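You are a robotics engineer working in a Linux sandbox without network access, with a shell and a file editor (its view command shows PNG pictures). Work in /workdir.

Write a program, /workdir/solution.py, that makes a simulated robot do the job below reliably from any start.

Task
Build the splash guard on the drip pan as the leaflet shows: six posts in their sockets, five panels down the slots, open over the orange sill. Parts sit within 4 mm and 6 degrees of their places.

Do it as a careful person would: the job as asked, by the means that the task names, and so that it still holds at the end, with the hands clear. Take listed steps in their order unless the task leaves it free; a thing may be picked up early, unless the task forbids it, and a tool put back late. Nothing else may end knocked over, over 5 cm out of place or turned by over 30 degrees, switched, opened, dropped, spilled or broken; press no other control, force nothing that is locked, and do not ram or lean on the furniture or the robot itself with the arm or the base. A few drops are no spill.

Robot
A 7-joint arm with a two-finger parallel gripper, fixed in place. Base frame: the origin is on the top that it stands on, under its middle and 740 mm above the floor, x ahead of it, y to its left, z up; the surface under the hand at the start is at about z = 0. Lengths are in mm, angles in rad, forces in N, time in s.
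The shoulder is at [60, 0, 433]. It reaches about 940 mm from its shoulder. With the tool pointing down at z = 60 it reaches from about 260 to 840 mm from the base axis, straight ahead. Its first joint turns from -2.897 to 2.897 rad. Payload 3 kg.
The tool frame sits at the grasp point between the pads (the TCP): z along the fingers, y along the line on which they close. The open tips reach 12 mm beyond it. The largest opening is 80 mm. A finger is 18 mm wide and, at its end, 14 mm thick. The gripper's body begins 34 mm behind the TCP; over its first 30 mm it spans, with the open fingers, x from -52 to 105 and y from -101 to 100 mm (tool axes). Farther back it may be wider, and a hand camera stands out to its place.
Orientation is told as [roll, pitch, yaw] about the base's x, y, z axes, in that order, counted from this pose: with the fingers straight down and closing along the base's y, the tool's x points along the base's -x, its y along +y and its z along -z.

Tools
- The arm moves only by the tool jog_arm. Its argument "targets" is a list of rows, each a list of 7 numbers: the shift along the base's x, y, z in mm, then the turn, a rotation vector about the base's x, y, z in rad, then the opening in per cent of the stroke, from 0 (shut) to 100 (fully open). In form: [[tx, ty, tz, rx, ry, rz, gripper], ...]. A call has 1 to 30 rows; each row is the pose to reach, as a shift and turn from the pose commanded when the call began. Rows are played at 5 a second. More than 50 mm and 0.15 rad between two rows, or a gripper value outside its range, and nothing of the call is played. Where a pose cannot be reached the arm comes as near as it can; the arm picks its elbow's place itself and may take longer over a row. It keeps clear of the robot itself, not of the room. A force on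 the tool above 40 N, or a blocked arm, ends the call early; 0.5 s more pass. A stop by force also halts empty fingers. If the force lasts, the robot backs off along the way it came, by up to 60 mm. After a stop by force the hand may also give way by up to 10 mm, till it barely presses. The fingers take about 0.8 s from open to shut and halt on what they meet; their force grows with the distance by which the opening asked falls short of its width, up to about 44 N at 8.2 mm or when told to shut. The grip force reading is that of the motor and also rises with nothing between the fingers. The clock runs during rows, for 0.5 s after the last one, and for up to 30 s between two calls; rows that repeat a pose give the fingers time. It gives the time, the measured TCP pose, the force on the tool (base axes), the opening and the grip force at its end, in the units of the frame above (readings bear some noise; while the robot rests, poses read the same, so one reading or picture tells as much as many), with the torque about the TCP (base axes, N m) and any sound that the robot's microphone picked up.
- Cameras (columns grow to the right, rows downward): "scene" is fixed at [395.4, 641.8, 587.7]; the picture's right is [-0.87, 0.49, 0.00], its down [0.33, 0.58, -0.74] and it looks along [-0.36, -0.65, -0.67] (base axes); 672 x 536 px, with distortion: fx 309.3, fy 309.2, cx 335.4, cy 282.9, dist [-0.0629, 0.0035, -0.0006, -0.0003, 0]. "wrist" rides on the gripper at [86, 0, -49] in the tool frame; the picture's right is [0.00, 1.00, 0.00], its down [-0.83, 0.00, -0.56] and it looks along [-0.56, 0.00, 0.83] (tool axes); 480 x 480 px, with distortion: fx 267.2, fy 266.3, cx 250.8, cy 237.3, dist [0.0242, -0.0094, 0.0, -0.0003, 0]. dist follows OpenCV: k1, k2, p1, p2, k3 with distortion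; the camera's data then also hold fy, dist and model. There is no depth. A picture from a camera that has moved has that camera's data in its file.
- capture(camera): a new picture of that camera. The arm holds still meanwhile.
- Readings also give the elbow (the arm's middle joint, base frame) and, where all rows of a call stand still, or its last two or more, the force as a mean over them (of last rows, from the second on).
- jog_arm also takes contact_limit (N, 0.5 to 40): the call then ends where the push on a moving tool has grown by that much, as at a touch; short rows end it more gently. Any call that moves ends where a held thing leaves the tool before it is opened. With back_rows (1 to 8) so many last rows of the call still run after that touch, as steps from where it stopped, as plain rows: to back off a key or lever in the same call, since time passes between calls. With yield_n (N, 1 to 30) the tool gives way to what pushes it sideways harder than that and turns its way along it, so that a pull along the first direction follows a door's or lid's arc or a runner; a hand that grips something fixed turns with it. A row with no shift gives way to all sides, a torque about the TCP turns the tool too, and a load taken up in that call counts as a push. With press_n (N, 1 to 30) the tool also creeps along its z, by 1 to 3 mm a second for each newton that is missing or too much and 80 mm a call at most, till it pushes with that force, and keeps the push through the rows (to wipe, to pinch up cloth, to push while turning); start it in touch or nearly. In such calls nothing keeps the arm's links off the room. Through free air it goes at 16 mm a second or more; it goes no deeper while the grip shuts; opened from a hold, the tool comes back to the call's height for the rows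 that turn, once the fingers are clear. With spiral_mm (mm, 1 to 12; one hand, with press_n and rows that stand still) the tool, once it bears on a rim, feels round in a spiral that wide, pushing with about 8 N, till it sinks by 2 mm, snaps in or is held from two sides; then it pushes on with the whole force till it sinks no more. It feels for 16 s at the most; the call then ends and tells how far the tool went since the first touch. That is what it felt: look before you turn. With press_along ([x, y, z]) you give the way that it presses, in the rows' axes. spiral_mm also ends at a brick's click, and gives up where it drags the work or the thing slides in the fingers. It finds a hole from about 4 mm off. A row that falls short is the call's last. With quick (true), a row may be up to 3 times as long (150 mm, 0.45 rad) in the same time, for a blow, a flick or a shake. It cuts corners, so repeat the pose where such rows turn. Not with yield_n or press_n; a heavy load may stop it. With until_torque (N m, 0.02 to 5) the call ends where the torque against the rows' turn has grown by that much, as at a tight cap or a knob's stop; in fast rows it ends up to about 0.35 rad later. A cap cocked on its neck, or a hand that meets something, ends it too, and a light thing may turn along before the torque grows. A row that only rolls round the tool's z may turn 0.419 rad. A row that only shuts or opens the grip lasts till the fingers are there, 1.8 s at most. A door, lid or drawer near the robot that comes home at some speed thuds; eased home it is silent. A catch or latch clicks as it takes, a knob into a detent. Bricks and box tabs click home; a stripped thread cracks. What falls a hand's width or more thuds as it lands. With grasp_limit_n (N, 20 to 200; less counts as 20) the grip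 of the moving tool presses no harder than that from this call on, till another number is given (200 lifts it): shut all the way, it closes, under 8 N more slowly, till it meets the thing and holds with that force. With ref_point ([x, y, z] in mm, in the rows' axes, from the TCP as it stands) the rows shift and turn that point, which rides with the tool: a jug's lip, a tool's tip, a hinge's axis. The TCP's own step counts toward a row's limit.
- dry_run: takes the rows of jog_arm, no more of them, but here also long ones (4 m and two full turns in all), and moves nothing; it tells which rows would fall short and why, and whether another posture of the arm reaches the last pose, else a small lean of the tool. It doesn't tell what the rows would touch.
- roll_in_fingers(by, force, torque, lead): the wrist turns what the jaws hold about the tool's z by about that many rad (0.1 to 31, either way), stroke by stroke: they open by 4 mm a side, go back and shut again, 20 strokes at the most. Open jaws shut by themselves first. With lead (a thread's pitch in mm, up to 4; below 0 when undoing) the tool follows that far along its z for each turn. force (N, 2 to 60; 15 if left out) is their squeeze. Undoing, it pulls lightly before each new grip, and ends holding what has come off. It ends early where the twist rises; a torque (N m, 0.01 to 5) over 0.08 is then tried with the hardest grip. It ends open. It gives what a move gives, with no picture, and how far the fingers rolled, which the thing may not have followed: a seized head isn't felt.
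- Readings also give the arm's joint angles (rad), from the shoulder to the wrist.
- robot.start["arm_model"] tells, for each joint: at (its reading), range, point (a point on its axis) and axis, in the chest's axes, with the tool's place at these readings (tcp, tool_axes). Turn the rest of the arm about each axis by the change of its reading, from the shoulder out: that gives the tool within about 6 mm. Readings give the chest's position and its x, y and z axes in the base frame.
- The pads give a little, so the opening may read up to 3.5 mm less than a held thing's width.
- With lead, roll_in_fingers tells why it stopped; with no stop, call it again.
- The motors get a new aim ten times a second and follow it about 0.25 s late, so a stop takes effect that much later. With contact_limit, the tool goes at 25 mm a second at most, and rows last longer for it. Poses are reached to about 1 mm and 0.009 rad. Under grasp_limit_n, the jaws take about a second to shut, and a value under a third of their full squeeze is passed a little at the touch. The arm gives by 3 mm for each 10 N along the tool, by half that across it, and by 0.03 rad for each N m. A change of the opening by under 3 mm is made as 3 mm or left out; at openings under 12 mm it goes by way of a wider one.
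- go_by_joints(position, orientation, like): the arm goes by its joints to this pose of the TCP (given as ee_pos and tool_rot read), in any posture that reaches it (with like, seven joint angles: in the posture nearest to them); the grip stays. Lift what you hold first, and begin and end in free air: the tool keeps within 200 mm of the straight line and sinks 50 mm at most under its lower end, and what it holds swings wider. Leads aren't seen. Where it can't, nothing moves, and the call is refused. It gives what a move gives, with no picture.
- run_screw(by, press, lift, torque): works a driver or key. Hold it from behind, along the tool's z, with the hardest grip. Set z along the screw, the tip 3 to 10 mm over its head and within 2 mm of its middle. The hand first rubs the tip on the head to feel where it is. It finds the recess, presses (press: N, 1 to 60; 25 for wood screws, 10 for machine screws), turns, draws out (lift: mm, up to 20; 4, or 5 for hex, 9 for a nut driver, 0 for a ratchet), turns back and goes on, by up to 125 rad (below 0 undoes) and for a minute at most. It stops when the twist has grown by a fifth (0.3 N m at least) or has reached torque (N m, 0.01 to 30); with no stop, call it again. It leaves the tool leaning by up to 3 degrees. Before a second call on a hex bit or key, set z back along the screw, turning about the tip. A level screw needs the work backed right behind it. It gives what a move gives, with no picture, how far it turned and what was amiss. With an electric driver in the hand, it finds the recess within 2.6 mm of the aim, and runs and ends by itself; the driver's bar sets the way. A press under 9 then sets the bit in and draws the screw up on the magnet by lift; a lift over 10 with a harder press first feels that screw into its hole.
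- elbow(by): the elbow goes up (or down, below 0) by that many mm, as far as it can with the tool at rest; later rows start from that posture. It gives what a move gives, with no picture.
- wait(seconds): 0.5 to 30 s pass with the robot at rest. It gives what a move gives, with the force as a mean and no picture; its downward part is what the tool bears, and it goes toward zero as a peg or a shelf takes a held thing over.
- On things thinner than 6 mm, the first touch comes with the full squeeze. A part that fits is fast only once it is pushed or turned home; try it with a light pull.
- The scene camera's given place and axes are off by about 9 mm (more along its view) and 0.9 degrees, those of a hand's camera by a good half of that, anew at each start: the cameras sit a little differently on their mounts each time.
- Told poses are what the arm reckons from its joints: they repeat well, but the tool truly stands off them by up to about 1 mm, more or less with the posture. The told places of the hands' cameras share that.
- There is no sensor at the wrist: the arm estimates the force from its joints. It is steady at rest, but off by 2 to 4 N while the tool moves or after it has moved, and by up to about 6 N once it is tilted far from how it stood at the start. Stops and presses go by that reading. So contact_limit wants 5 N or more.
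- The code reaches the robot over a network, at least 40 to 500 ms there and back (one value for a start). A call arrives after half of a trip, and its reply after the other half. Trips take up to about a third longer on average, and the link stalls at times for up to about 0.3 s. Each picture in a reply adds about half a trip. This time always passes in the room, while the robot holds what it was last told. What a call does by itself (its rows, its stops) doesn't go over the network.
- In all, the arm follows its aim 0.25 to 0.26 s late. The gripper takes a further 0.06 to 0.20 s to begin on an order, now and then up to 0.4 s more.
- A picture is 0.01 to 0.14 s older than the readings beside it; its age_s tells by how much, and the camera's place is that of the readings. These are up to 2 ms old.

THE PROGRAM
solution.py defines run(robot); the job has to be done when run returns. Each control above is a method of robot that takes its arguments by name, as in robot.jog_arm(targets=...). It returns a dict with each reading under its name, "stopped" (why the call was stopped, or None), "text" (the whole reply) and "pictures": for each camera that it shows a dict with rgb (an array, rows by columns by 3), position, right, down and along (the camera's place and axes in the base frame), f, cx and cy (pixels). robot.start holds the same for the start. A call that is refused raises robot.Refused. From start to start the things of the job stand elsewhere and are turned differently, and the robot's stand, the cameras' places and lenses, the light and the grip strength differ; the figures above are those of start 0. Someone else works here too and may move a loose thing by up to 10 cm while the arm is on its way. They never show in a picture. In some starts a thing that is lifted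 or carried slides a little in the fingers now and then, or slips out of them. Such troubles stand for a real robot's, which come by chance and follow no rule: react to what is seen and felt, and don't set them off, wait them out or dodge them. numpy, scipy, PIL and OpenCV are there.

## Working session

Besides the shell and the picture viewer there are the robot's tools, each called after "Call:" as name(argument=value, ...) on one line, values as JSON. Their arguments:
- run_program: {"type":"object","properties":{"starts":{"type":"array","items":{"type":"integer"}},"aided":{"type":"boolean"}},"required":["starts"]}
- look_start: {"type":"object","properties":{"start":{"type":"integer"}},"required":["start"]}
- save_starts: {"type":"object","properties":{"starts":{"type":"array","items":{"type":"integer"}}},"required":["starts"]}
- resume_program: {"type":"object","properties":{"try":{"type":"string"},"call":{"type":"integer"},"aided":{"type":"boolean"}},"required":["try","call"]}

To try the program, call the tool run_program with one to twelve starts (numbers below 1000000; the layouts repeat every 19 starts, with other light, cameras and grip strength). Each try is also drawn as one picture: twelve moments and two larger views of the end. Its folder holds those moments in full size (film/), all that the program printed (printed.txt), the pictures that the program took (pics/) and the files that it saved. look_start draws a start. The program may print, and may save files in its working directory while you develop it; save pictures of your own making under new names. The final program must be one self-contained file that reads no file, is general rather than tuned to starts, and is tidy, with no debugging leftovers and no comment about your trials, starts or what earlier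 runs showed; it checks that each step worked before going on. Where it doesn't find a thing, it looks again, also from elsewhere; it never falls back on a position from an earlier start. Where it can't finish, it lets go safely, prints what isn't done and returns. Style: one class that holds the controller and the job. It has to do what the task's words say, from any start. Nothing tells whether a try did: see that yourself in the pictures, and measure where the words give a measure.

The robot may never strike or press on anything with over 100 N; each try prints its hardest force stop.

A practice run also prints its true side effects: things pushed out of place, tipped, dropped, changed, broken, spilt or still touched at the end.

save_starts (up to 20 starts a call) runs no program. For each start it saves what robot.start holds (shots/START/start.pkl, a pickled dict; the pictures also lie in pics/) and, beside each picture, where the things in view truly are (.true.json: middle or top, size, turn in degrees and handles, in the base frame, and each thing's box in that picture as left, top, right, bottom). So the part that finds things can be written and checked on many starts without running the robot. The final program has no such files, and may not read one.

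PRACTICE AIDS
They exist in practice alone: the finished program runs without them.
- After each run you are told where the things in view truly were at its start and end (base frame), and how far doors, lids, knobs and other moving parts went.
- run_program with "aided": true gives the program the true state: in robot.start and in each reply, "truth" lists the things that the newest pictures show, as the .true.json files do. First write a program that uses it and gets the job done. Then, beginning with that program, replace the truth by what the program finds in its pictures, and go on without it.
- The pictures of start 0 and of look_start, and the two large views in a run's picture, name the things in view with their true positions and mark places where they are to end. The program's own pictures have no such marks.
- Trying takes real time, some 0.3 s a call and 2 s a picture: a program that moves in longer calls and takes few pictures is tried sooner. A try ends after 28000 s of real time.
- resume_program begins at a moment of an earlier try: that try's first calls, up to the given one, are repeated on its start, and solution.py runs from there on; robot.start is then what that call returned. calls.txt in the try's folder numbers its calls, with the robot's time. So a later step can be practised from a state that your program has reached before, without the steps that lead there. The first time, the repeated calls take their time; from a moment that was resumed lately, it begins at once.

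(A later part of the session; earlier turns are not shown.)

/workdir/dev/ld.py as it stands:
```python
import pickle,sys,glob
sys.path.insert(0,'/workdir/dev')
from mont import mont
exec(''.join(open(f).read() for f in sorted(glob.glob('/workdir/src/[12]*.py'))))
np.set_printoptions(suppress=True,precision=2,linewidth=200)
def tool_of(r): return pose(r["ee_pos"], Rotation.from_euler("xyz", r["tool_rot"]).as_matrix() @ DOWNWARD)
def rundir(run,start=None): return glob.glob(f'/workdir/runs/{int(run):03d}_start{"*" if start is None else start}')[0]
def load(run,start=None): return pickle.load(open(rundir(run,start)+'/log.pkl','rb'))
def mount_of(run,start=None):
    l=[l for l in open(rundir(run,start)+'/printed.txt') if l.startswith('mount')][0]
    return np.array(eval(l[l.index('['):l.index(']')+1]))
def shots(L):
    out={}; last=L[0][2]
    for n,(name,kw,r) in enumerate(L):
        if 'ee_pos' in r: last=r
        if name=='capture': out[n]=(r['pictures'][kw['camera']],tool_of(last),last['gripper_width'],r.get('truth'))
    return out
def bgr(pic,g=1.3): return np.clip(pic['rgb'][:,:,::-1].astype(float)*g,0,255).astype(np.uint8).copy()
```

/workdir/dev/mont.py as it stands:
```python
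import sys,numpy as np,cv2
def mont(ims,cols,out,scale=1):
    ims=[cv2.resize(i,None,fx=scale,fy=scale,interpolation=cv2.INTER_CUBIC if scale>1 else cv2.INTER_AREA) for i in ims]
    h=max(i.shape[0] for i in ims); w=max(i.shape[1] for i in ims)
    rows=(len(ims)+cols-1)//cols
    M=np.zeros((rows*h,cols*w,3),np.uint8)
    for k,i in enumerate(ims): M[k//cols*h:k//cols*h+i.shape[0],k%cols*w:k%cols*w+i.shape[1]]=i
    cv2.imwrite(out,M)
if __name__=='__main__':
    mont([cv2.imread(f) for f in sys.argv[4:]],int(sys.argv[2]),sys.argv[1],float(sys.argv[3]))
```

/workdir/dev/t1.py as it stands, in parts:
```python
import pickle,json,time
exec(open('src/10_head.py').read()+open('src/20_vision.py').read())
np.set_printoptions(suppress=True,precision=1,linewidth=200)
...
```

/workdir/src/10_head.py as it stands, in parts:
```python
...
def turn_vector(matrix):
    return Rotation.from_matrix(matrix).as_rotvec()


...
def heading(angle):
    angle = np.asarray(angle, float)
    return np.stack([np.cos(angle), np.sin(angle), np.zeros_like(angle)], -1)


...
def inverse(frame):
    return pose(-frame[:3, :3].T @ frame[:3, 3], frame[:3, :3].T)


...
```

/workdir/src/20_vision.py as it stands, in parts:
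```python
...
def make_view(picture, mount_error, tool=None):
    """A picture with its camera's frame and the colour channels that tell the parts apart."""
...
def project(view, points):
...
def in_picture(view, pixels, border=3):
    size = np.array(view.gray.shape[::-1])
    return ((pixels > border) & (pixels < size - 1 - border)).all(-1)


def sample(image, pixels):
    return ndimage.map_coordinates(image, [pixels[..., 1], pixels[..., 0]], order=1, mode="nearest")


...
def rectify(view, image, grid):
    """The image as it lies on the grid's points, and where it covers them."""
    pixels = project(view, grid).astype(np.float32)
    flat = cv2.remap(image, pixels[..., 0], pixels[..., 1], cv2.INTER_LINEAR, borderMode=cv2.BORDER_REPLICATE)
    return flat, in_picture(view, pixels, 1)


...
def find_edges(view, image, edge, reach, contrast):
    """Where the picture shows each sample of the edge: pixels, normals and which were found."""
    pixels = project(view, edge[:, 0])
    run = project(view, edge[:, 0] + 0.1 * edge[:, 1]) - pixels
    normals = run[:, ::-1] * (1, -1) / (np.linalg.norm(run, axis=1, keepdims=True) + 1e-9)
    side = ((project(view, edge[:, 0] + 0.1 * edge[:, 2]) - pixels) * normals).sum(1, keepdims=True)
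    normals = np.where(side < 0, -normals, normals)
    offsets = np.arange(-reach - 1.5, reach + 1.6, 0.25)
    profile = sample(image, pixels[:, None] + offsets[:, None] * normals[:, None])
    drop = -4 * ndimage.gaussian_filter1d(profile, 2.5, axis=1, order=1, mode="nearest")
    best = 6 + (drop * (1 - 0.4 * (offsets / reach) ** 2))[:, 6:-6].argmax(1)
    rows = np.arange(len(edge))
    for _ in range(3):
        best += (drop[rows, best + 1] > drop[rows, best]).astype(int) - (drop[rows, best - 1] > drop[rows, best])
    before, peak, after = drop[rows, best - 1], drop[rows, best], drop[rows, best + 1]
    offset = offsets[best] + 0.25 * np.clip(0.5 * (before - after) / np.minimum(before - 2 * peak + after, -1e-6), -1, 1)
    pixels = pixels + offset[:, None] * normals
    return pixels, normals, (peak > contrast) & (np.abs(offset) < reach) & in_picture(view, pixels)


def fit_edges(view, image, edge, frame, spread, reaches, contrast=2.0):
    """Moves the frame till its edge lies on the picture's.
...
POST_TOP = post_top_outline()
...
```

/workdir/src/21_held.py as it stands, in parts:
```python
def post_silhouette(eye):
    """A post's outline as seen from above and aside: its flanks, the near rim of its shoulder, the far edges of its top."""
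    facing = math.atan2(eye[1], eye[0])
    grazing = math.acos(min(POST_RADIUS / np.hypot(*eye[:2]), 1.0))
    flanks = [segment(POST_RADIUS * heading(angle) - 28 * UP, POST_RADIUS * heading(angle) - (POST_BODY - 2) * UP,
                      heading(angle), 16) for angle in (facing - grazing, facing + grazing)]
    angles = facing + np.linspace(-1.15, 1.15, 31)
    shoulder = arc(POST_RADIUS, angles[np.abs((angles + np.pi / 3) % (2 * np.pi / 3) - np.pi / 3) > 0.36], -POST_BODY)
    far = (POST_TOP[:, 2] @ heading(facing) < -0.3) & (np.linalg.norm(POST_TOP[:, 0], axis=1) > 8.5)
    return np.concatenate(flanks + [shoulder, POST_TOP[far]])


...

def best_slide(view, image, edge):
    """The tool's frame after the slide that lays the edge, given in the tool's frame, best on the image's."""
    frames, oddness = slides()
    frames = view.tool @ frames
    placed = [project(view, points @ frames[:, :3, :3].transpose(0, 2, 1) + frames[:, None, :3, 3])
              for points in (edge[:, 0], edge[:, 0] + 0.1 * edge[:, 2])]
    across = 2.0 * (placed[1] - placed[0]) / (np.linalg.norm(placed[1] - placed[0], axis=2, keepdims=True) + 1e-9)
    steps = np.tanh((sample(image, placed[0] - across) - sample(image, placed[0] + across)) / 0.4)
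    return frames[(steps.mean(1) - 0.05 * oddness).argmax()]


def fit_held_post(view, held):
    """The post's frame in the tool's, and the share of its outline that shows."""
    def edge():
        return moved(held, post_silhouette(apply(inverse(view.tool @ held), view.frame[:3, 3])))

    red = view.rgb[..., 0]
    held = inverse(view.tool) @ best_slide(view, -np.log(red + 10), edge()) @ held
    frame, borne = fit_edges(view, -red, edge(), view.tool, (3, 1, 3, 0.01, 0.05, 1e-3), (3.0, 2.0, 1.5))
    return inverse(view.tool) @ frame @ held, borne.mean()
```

View /tmp/m.png

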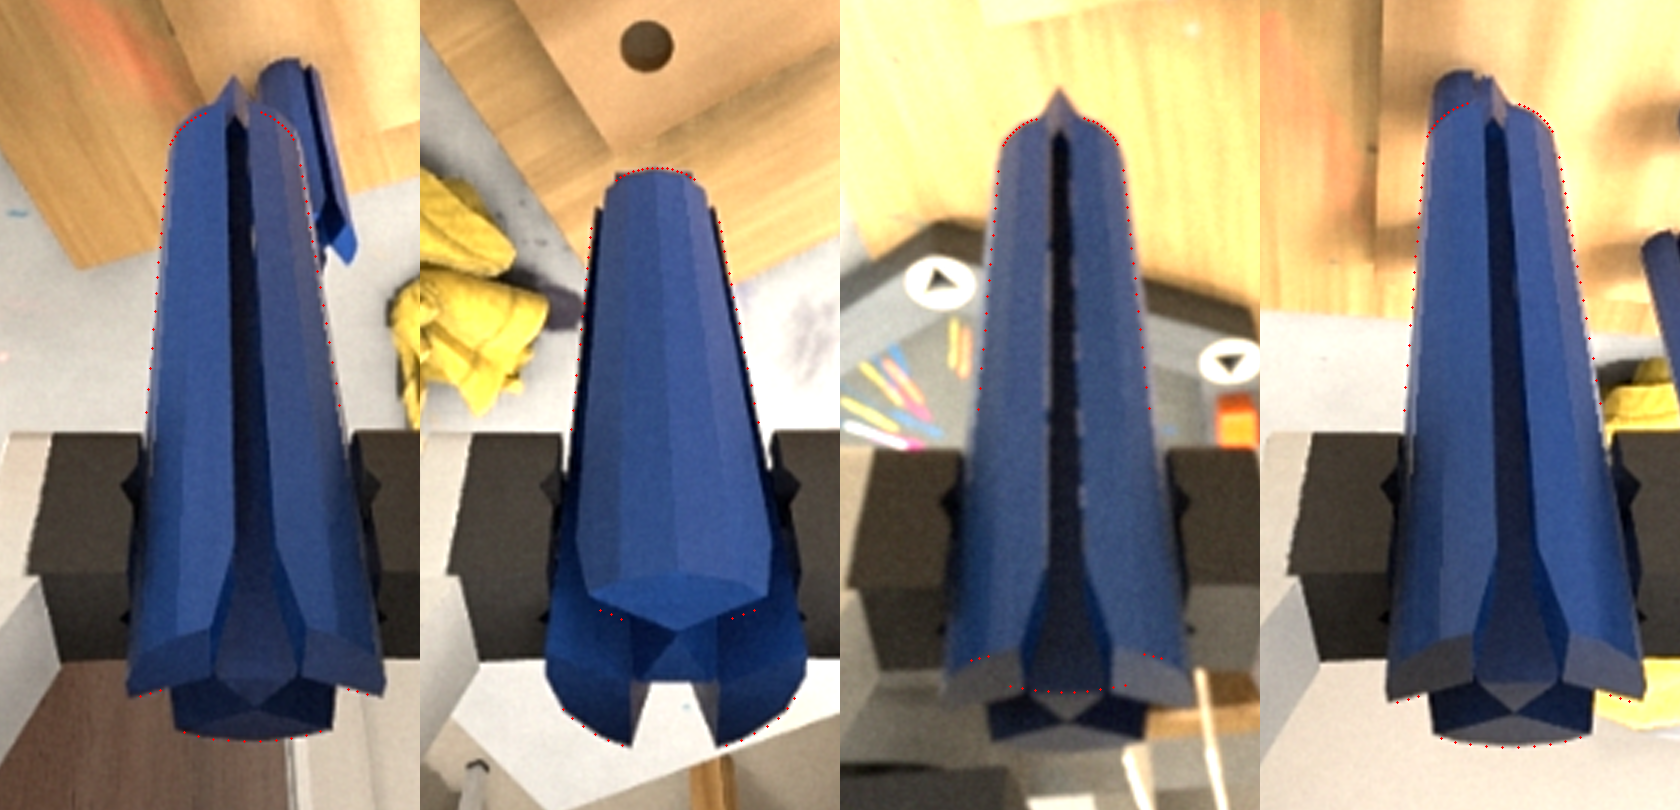

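```bash
cd /workdir && python3 - <<'E'
s=open('src/20_vision.py').read()
s=s.replace('''    return ndimage.map_coordinates(image, [pixels[..., 1], pixels[..., 0]], order=1, mode="nearest")
''','''    """The image's values at a table of pixels."""
    pixels = pixels.astype(np.float32)
    return cv2.remap(image, pixels[..., 0], pixels[..., 1], cv2.INTER_LINEAR, borderMode=cv2.BORDER_REPLICATE)
''')
s=s.replace('''    pixels = project(view, grid).astype(np.float32)
    flat = cv2.remap(image, pixels[..., 0], pixels[..., 1], cv2.INTER_LINEAR, borderMode=cv2.BORDER_REPLICATE)
    return flat, in_picture(view, pixels, 1)
''','''    pixels = project(view, grid)
    return sample(image, pixels), in_picture(view, pixels, 1)
''')
s=s.replace('''    """Where the picture shows each sample of the edge: pixels, normals and which were found."""''','''    """Where the picture shows each sample of the edge: pixels, normals and which were found.

    In an image of several channels any change of colour counts, whichever side is the brighter.
    """''')
s=s.replace('''axis=1, order=1, mode="nearest")
''','''axis=1, order=1, mode="nearest")
    if image.ndim == 3:
        drop = np.sqrt((drop ** 2).mean(2))
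''')
open('src/20_vision.py','w').write(s)
s=open('src/21_held.py').read()
s=s.replace("its flanks, the near rim of its shoulder, the far edges of its top","its flanks, the near rim of its shoulder and its top")
s=s.replace('''    far = (POST_TOP[:, 2] @ heading(facing) < -0.3) & (np.linalg.norm(POST_TOP[:, 0], axis=1) > 8.5)
    return np.concatenate(flanks + [shoulder, POST_TOP[far]])''','''    return np.concatenate(flanks + [shoulder, POST_TOP])''')
s=s.replace("def best_slide(view, image, edge)","def best_slide(view, edge)").replace("best on the image's","best on the picture's")
s=s.replace('''    steps = np.tanh((sample(image, placed[0] - across) - sample(image, placed[0] + across)) / 0.4)
''','''    image = np.log(cv2.GaussianBlur(view.rgb, (0, 0), 0.8) + 15)
    steps = np.tanh(np.linalg.norm(sample(image, placed[0] - across) - sample(image, placed[0] + across), axis=2) / 0.6)
''')
s=s.replace('''    red = view.rgb[..., 0]
''','').replace("best_slide(view, -np.log(red + 10), edge())","best_slide(view, edge())").replace("fit_edges(view, -red,","fit_edges(view, view.rgb,").replace("0.05 * oddness","0.03 * oddness")
open('src/21_held.py','w').write(s)
E
python3 /tmp/t2.py
```

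```text
[-3.56 -0.47  3.72] [-2.74 -2.67  4.05] [383.24  72.91  32.  ]
14 18 top [ 0.13 -0.27 -0.06] foot [-0.25 -0.48 -0.07] y 0.17 0.85 0.41
14 22 top [-0.5   0.37 -0.67] foot [-0.71 -0.08 -0.67] y 0.81 0.89 0.28
14 35 top [ 0.36 -0.32  0.37] foot [-0.21 -0.9   0.37] y 0.15 0.93 0.27
14 39 top [ 0.12  0.31 -0.64] foot [-0.44  0.06 -0.64] y 0.78 0.98 0.29
14 52 top [0.64 0.1  0.59] foot [0.6  0.41 0.58] y 0.4 0.93 0.26
14 56 top [1.14 0.34 0.23] foot [0.99 0.39 0.17] y 0.65 0.86 0.26
14 69 top [-0.01  0.55 -0.01] foot [-0.43  0.04 -0.01] y 0.59 0.9 0.34
14 73 top [ 0.1   0.28 -0.71] foot [-0.38 -0.35 -0.71] y 0.32 0.82 0.32
14 86 top [-0.13 -0.02 -0.52] foot [-0.39  0.12 -0.57] y 0.98 0.85 0.28
[-1.45 -3.44  1.83] [-3.49  0.05  2.37] [ 401.4  -184.61   32.  ]
7 18 top [ 0.34  0.3  -1.23] foot [ 0.19  0.22 -1.23] y 0.49 0.72 0.27
7 22 top [ 0.03  0.12 -0.83] foot [-0.51  0.43 -0.83] y 0.31 0.75 0.27
7 35 top [ 0.94  0.42 -1.08] foot [ 0.7  -0.32 -1.08] y 0.36 0.87 0.27
7 40 top [ 1.3   0.3  -1.59] foot [ 0.85 -0.07 -1.59] y 0.24 0.81 0.28
```

View /tmp/m.png

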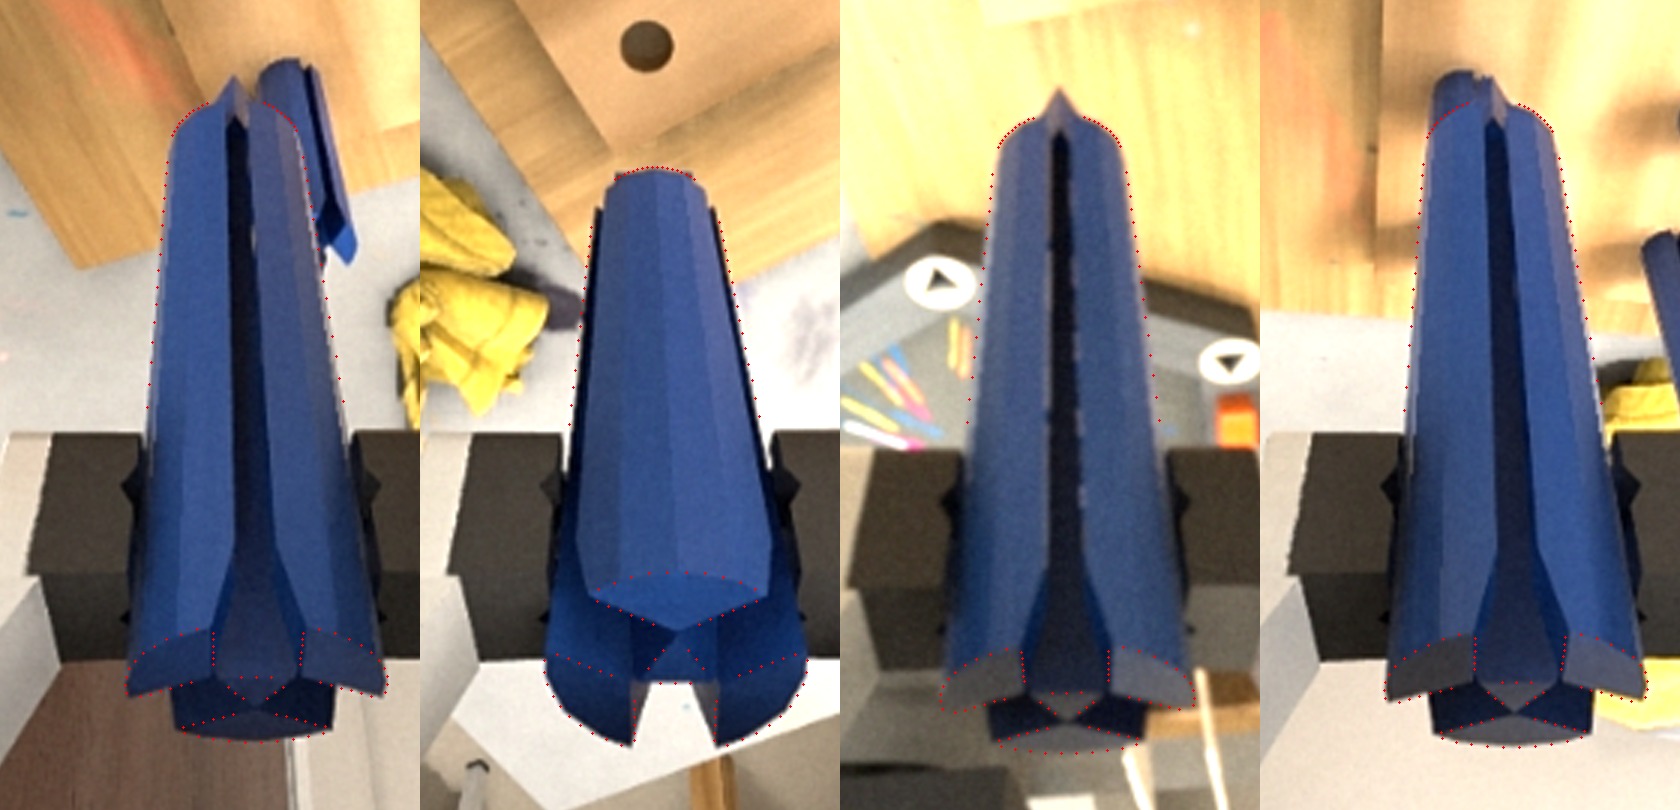

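```bash
cd /workdir && cat > /tmp/t4.py <<'E'
exec(open('/workdir/dev/ld.py').read())
L=load(8,14); S=shots(L)
v0=make_view(L[0][2]['pictures']['wrist'],np.zeros(6)); cam=inverse(tool_of(L[0][2]))@v0.told
print(cam[:3,3])
for n in list(S)[:16]:
    v=make_view(S[n][0],np.zeros(6)); t=v.told@inverse(cam); d=t[:3,3]-S[n][1][:3,3]
    print(n,L[n-1][0],d,turn_vector(t[:3,:3]@S[n][1][:3,:3].T)*1e3,S[n][0].get('age_s'), list(L[n][2].keys()) if n==2 else '')
print(S[2][0]['position'],S[2][0]['right'])
E
python3 /tmp/t4.py
```

```text
[ 86.2    0.65 -48.6 ]
2 go_by_joints [-0.01 -0.09 -0.2 ] [ 0.71  0.61 -0.31] 0.096 ['stopped', 'text', 'taken', 'truth', 'pictures']
4 go_by_joints [-0.45  0.06  0.02] [-0.19  1.44 -1.78] 0.076 
6 go_by_joints [-0.27 -0.12  0.1 ] [-0.74  3.42 -3.42] 0.099 
8 go_by_joints [-0.35 -0.11  0.21] [-1.51  1.36 -3.37] 0.083 
10 go_by_joints [-0.57  0.07 -0.65] [-1.27  2.68 -0.85] 0.075 
14 jog_arm [-0.35 -0.12  0.21] [-0.35  1.07 -1.79] 0.1 
18 jog_arm [ 0.4  -0.36 -0.46] [ 0.09  0.95 -1.16] 0.097 
22 jog_arm [0.22 0.19 0.12] [-0.7   0.82 -0.46] 0.102 
27 jog_arm [-0.07 -0.24 -0.26] [ 1.1   0.85 -2.74] 0.09 
31 jog_arm [-0.41  0.3  -0.06] [ 1.28 -0.55 -1.35] 0.078 
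35 jog_arm [ 0.4  -0.27 -0.51] [-0.28 -0.16 -0.8 ] 0.076 
39 jog_arm [-0.14  0.1   0.6 ] [ 0.37  2.02 -0.59] 0.097 
44 jog_arm [ 0.28  0.07 -0.35] [-0.99  1.12 -1.74] 0.099 
48 jog_arm [-0.12 -0.59  0.07] [ 0.11  2.76 -0.  ] 0.087 
52 jog_arm [ 0.12  0.08 -0.62] [-1.4   1.52  0.04] 0.091 
56 jog_arm [-0.32  0.01 -0.16] [-0.51 -0.35 -2.08] 0.098 
[310.7  45.8 297.8] [-0.18  0.98  0.  ]
```

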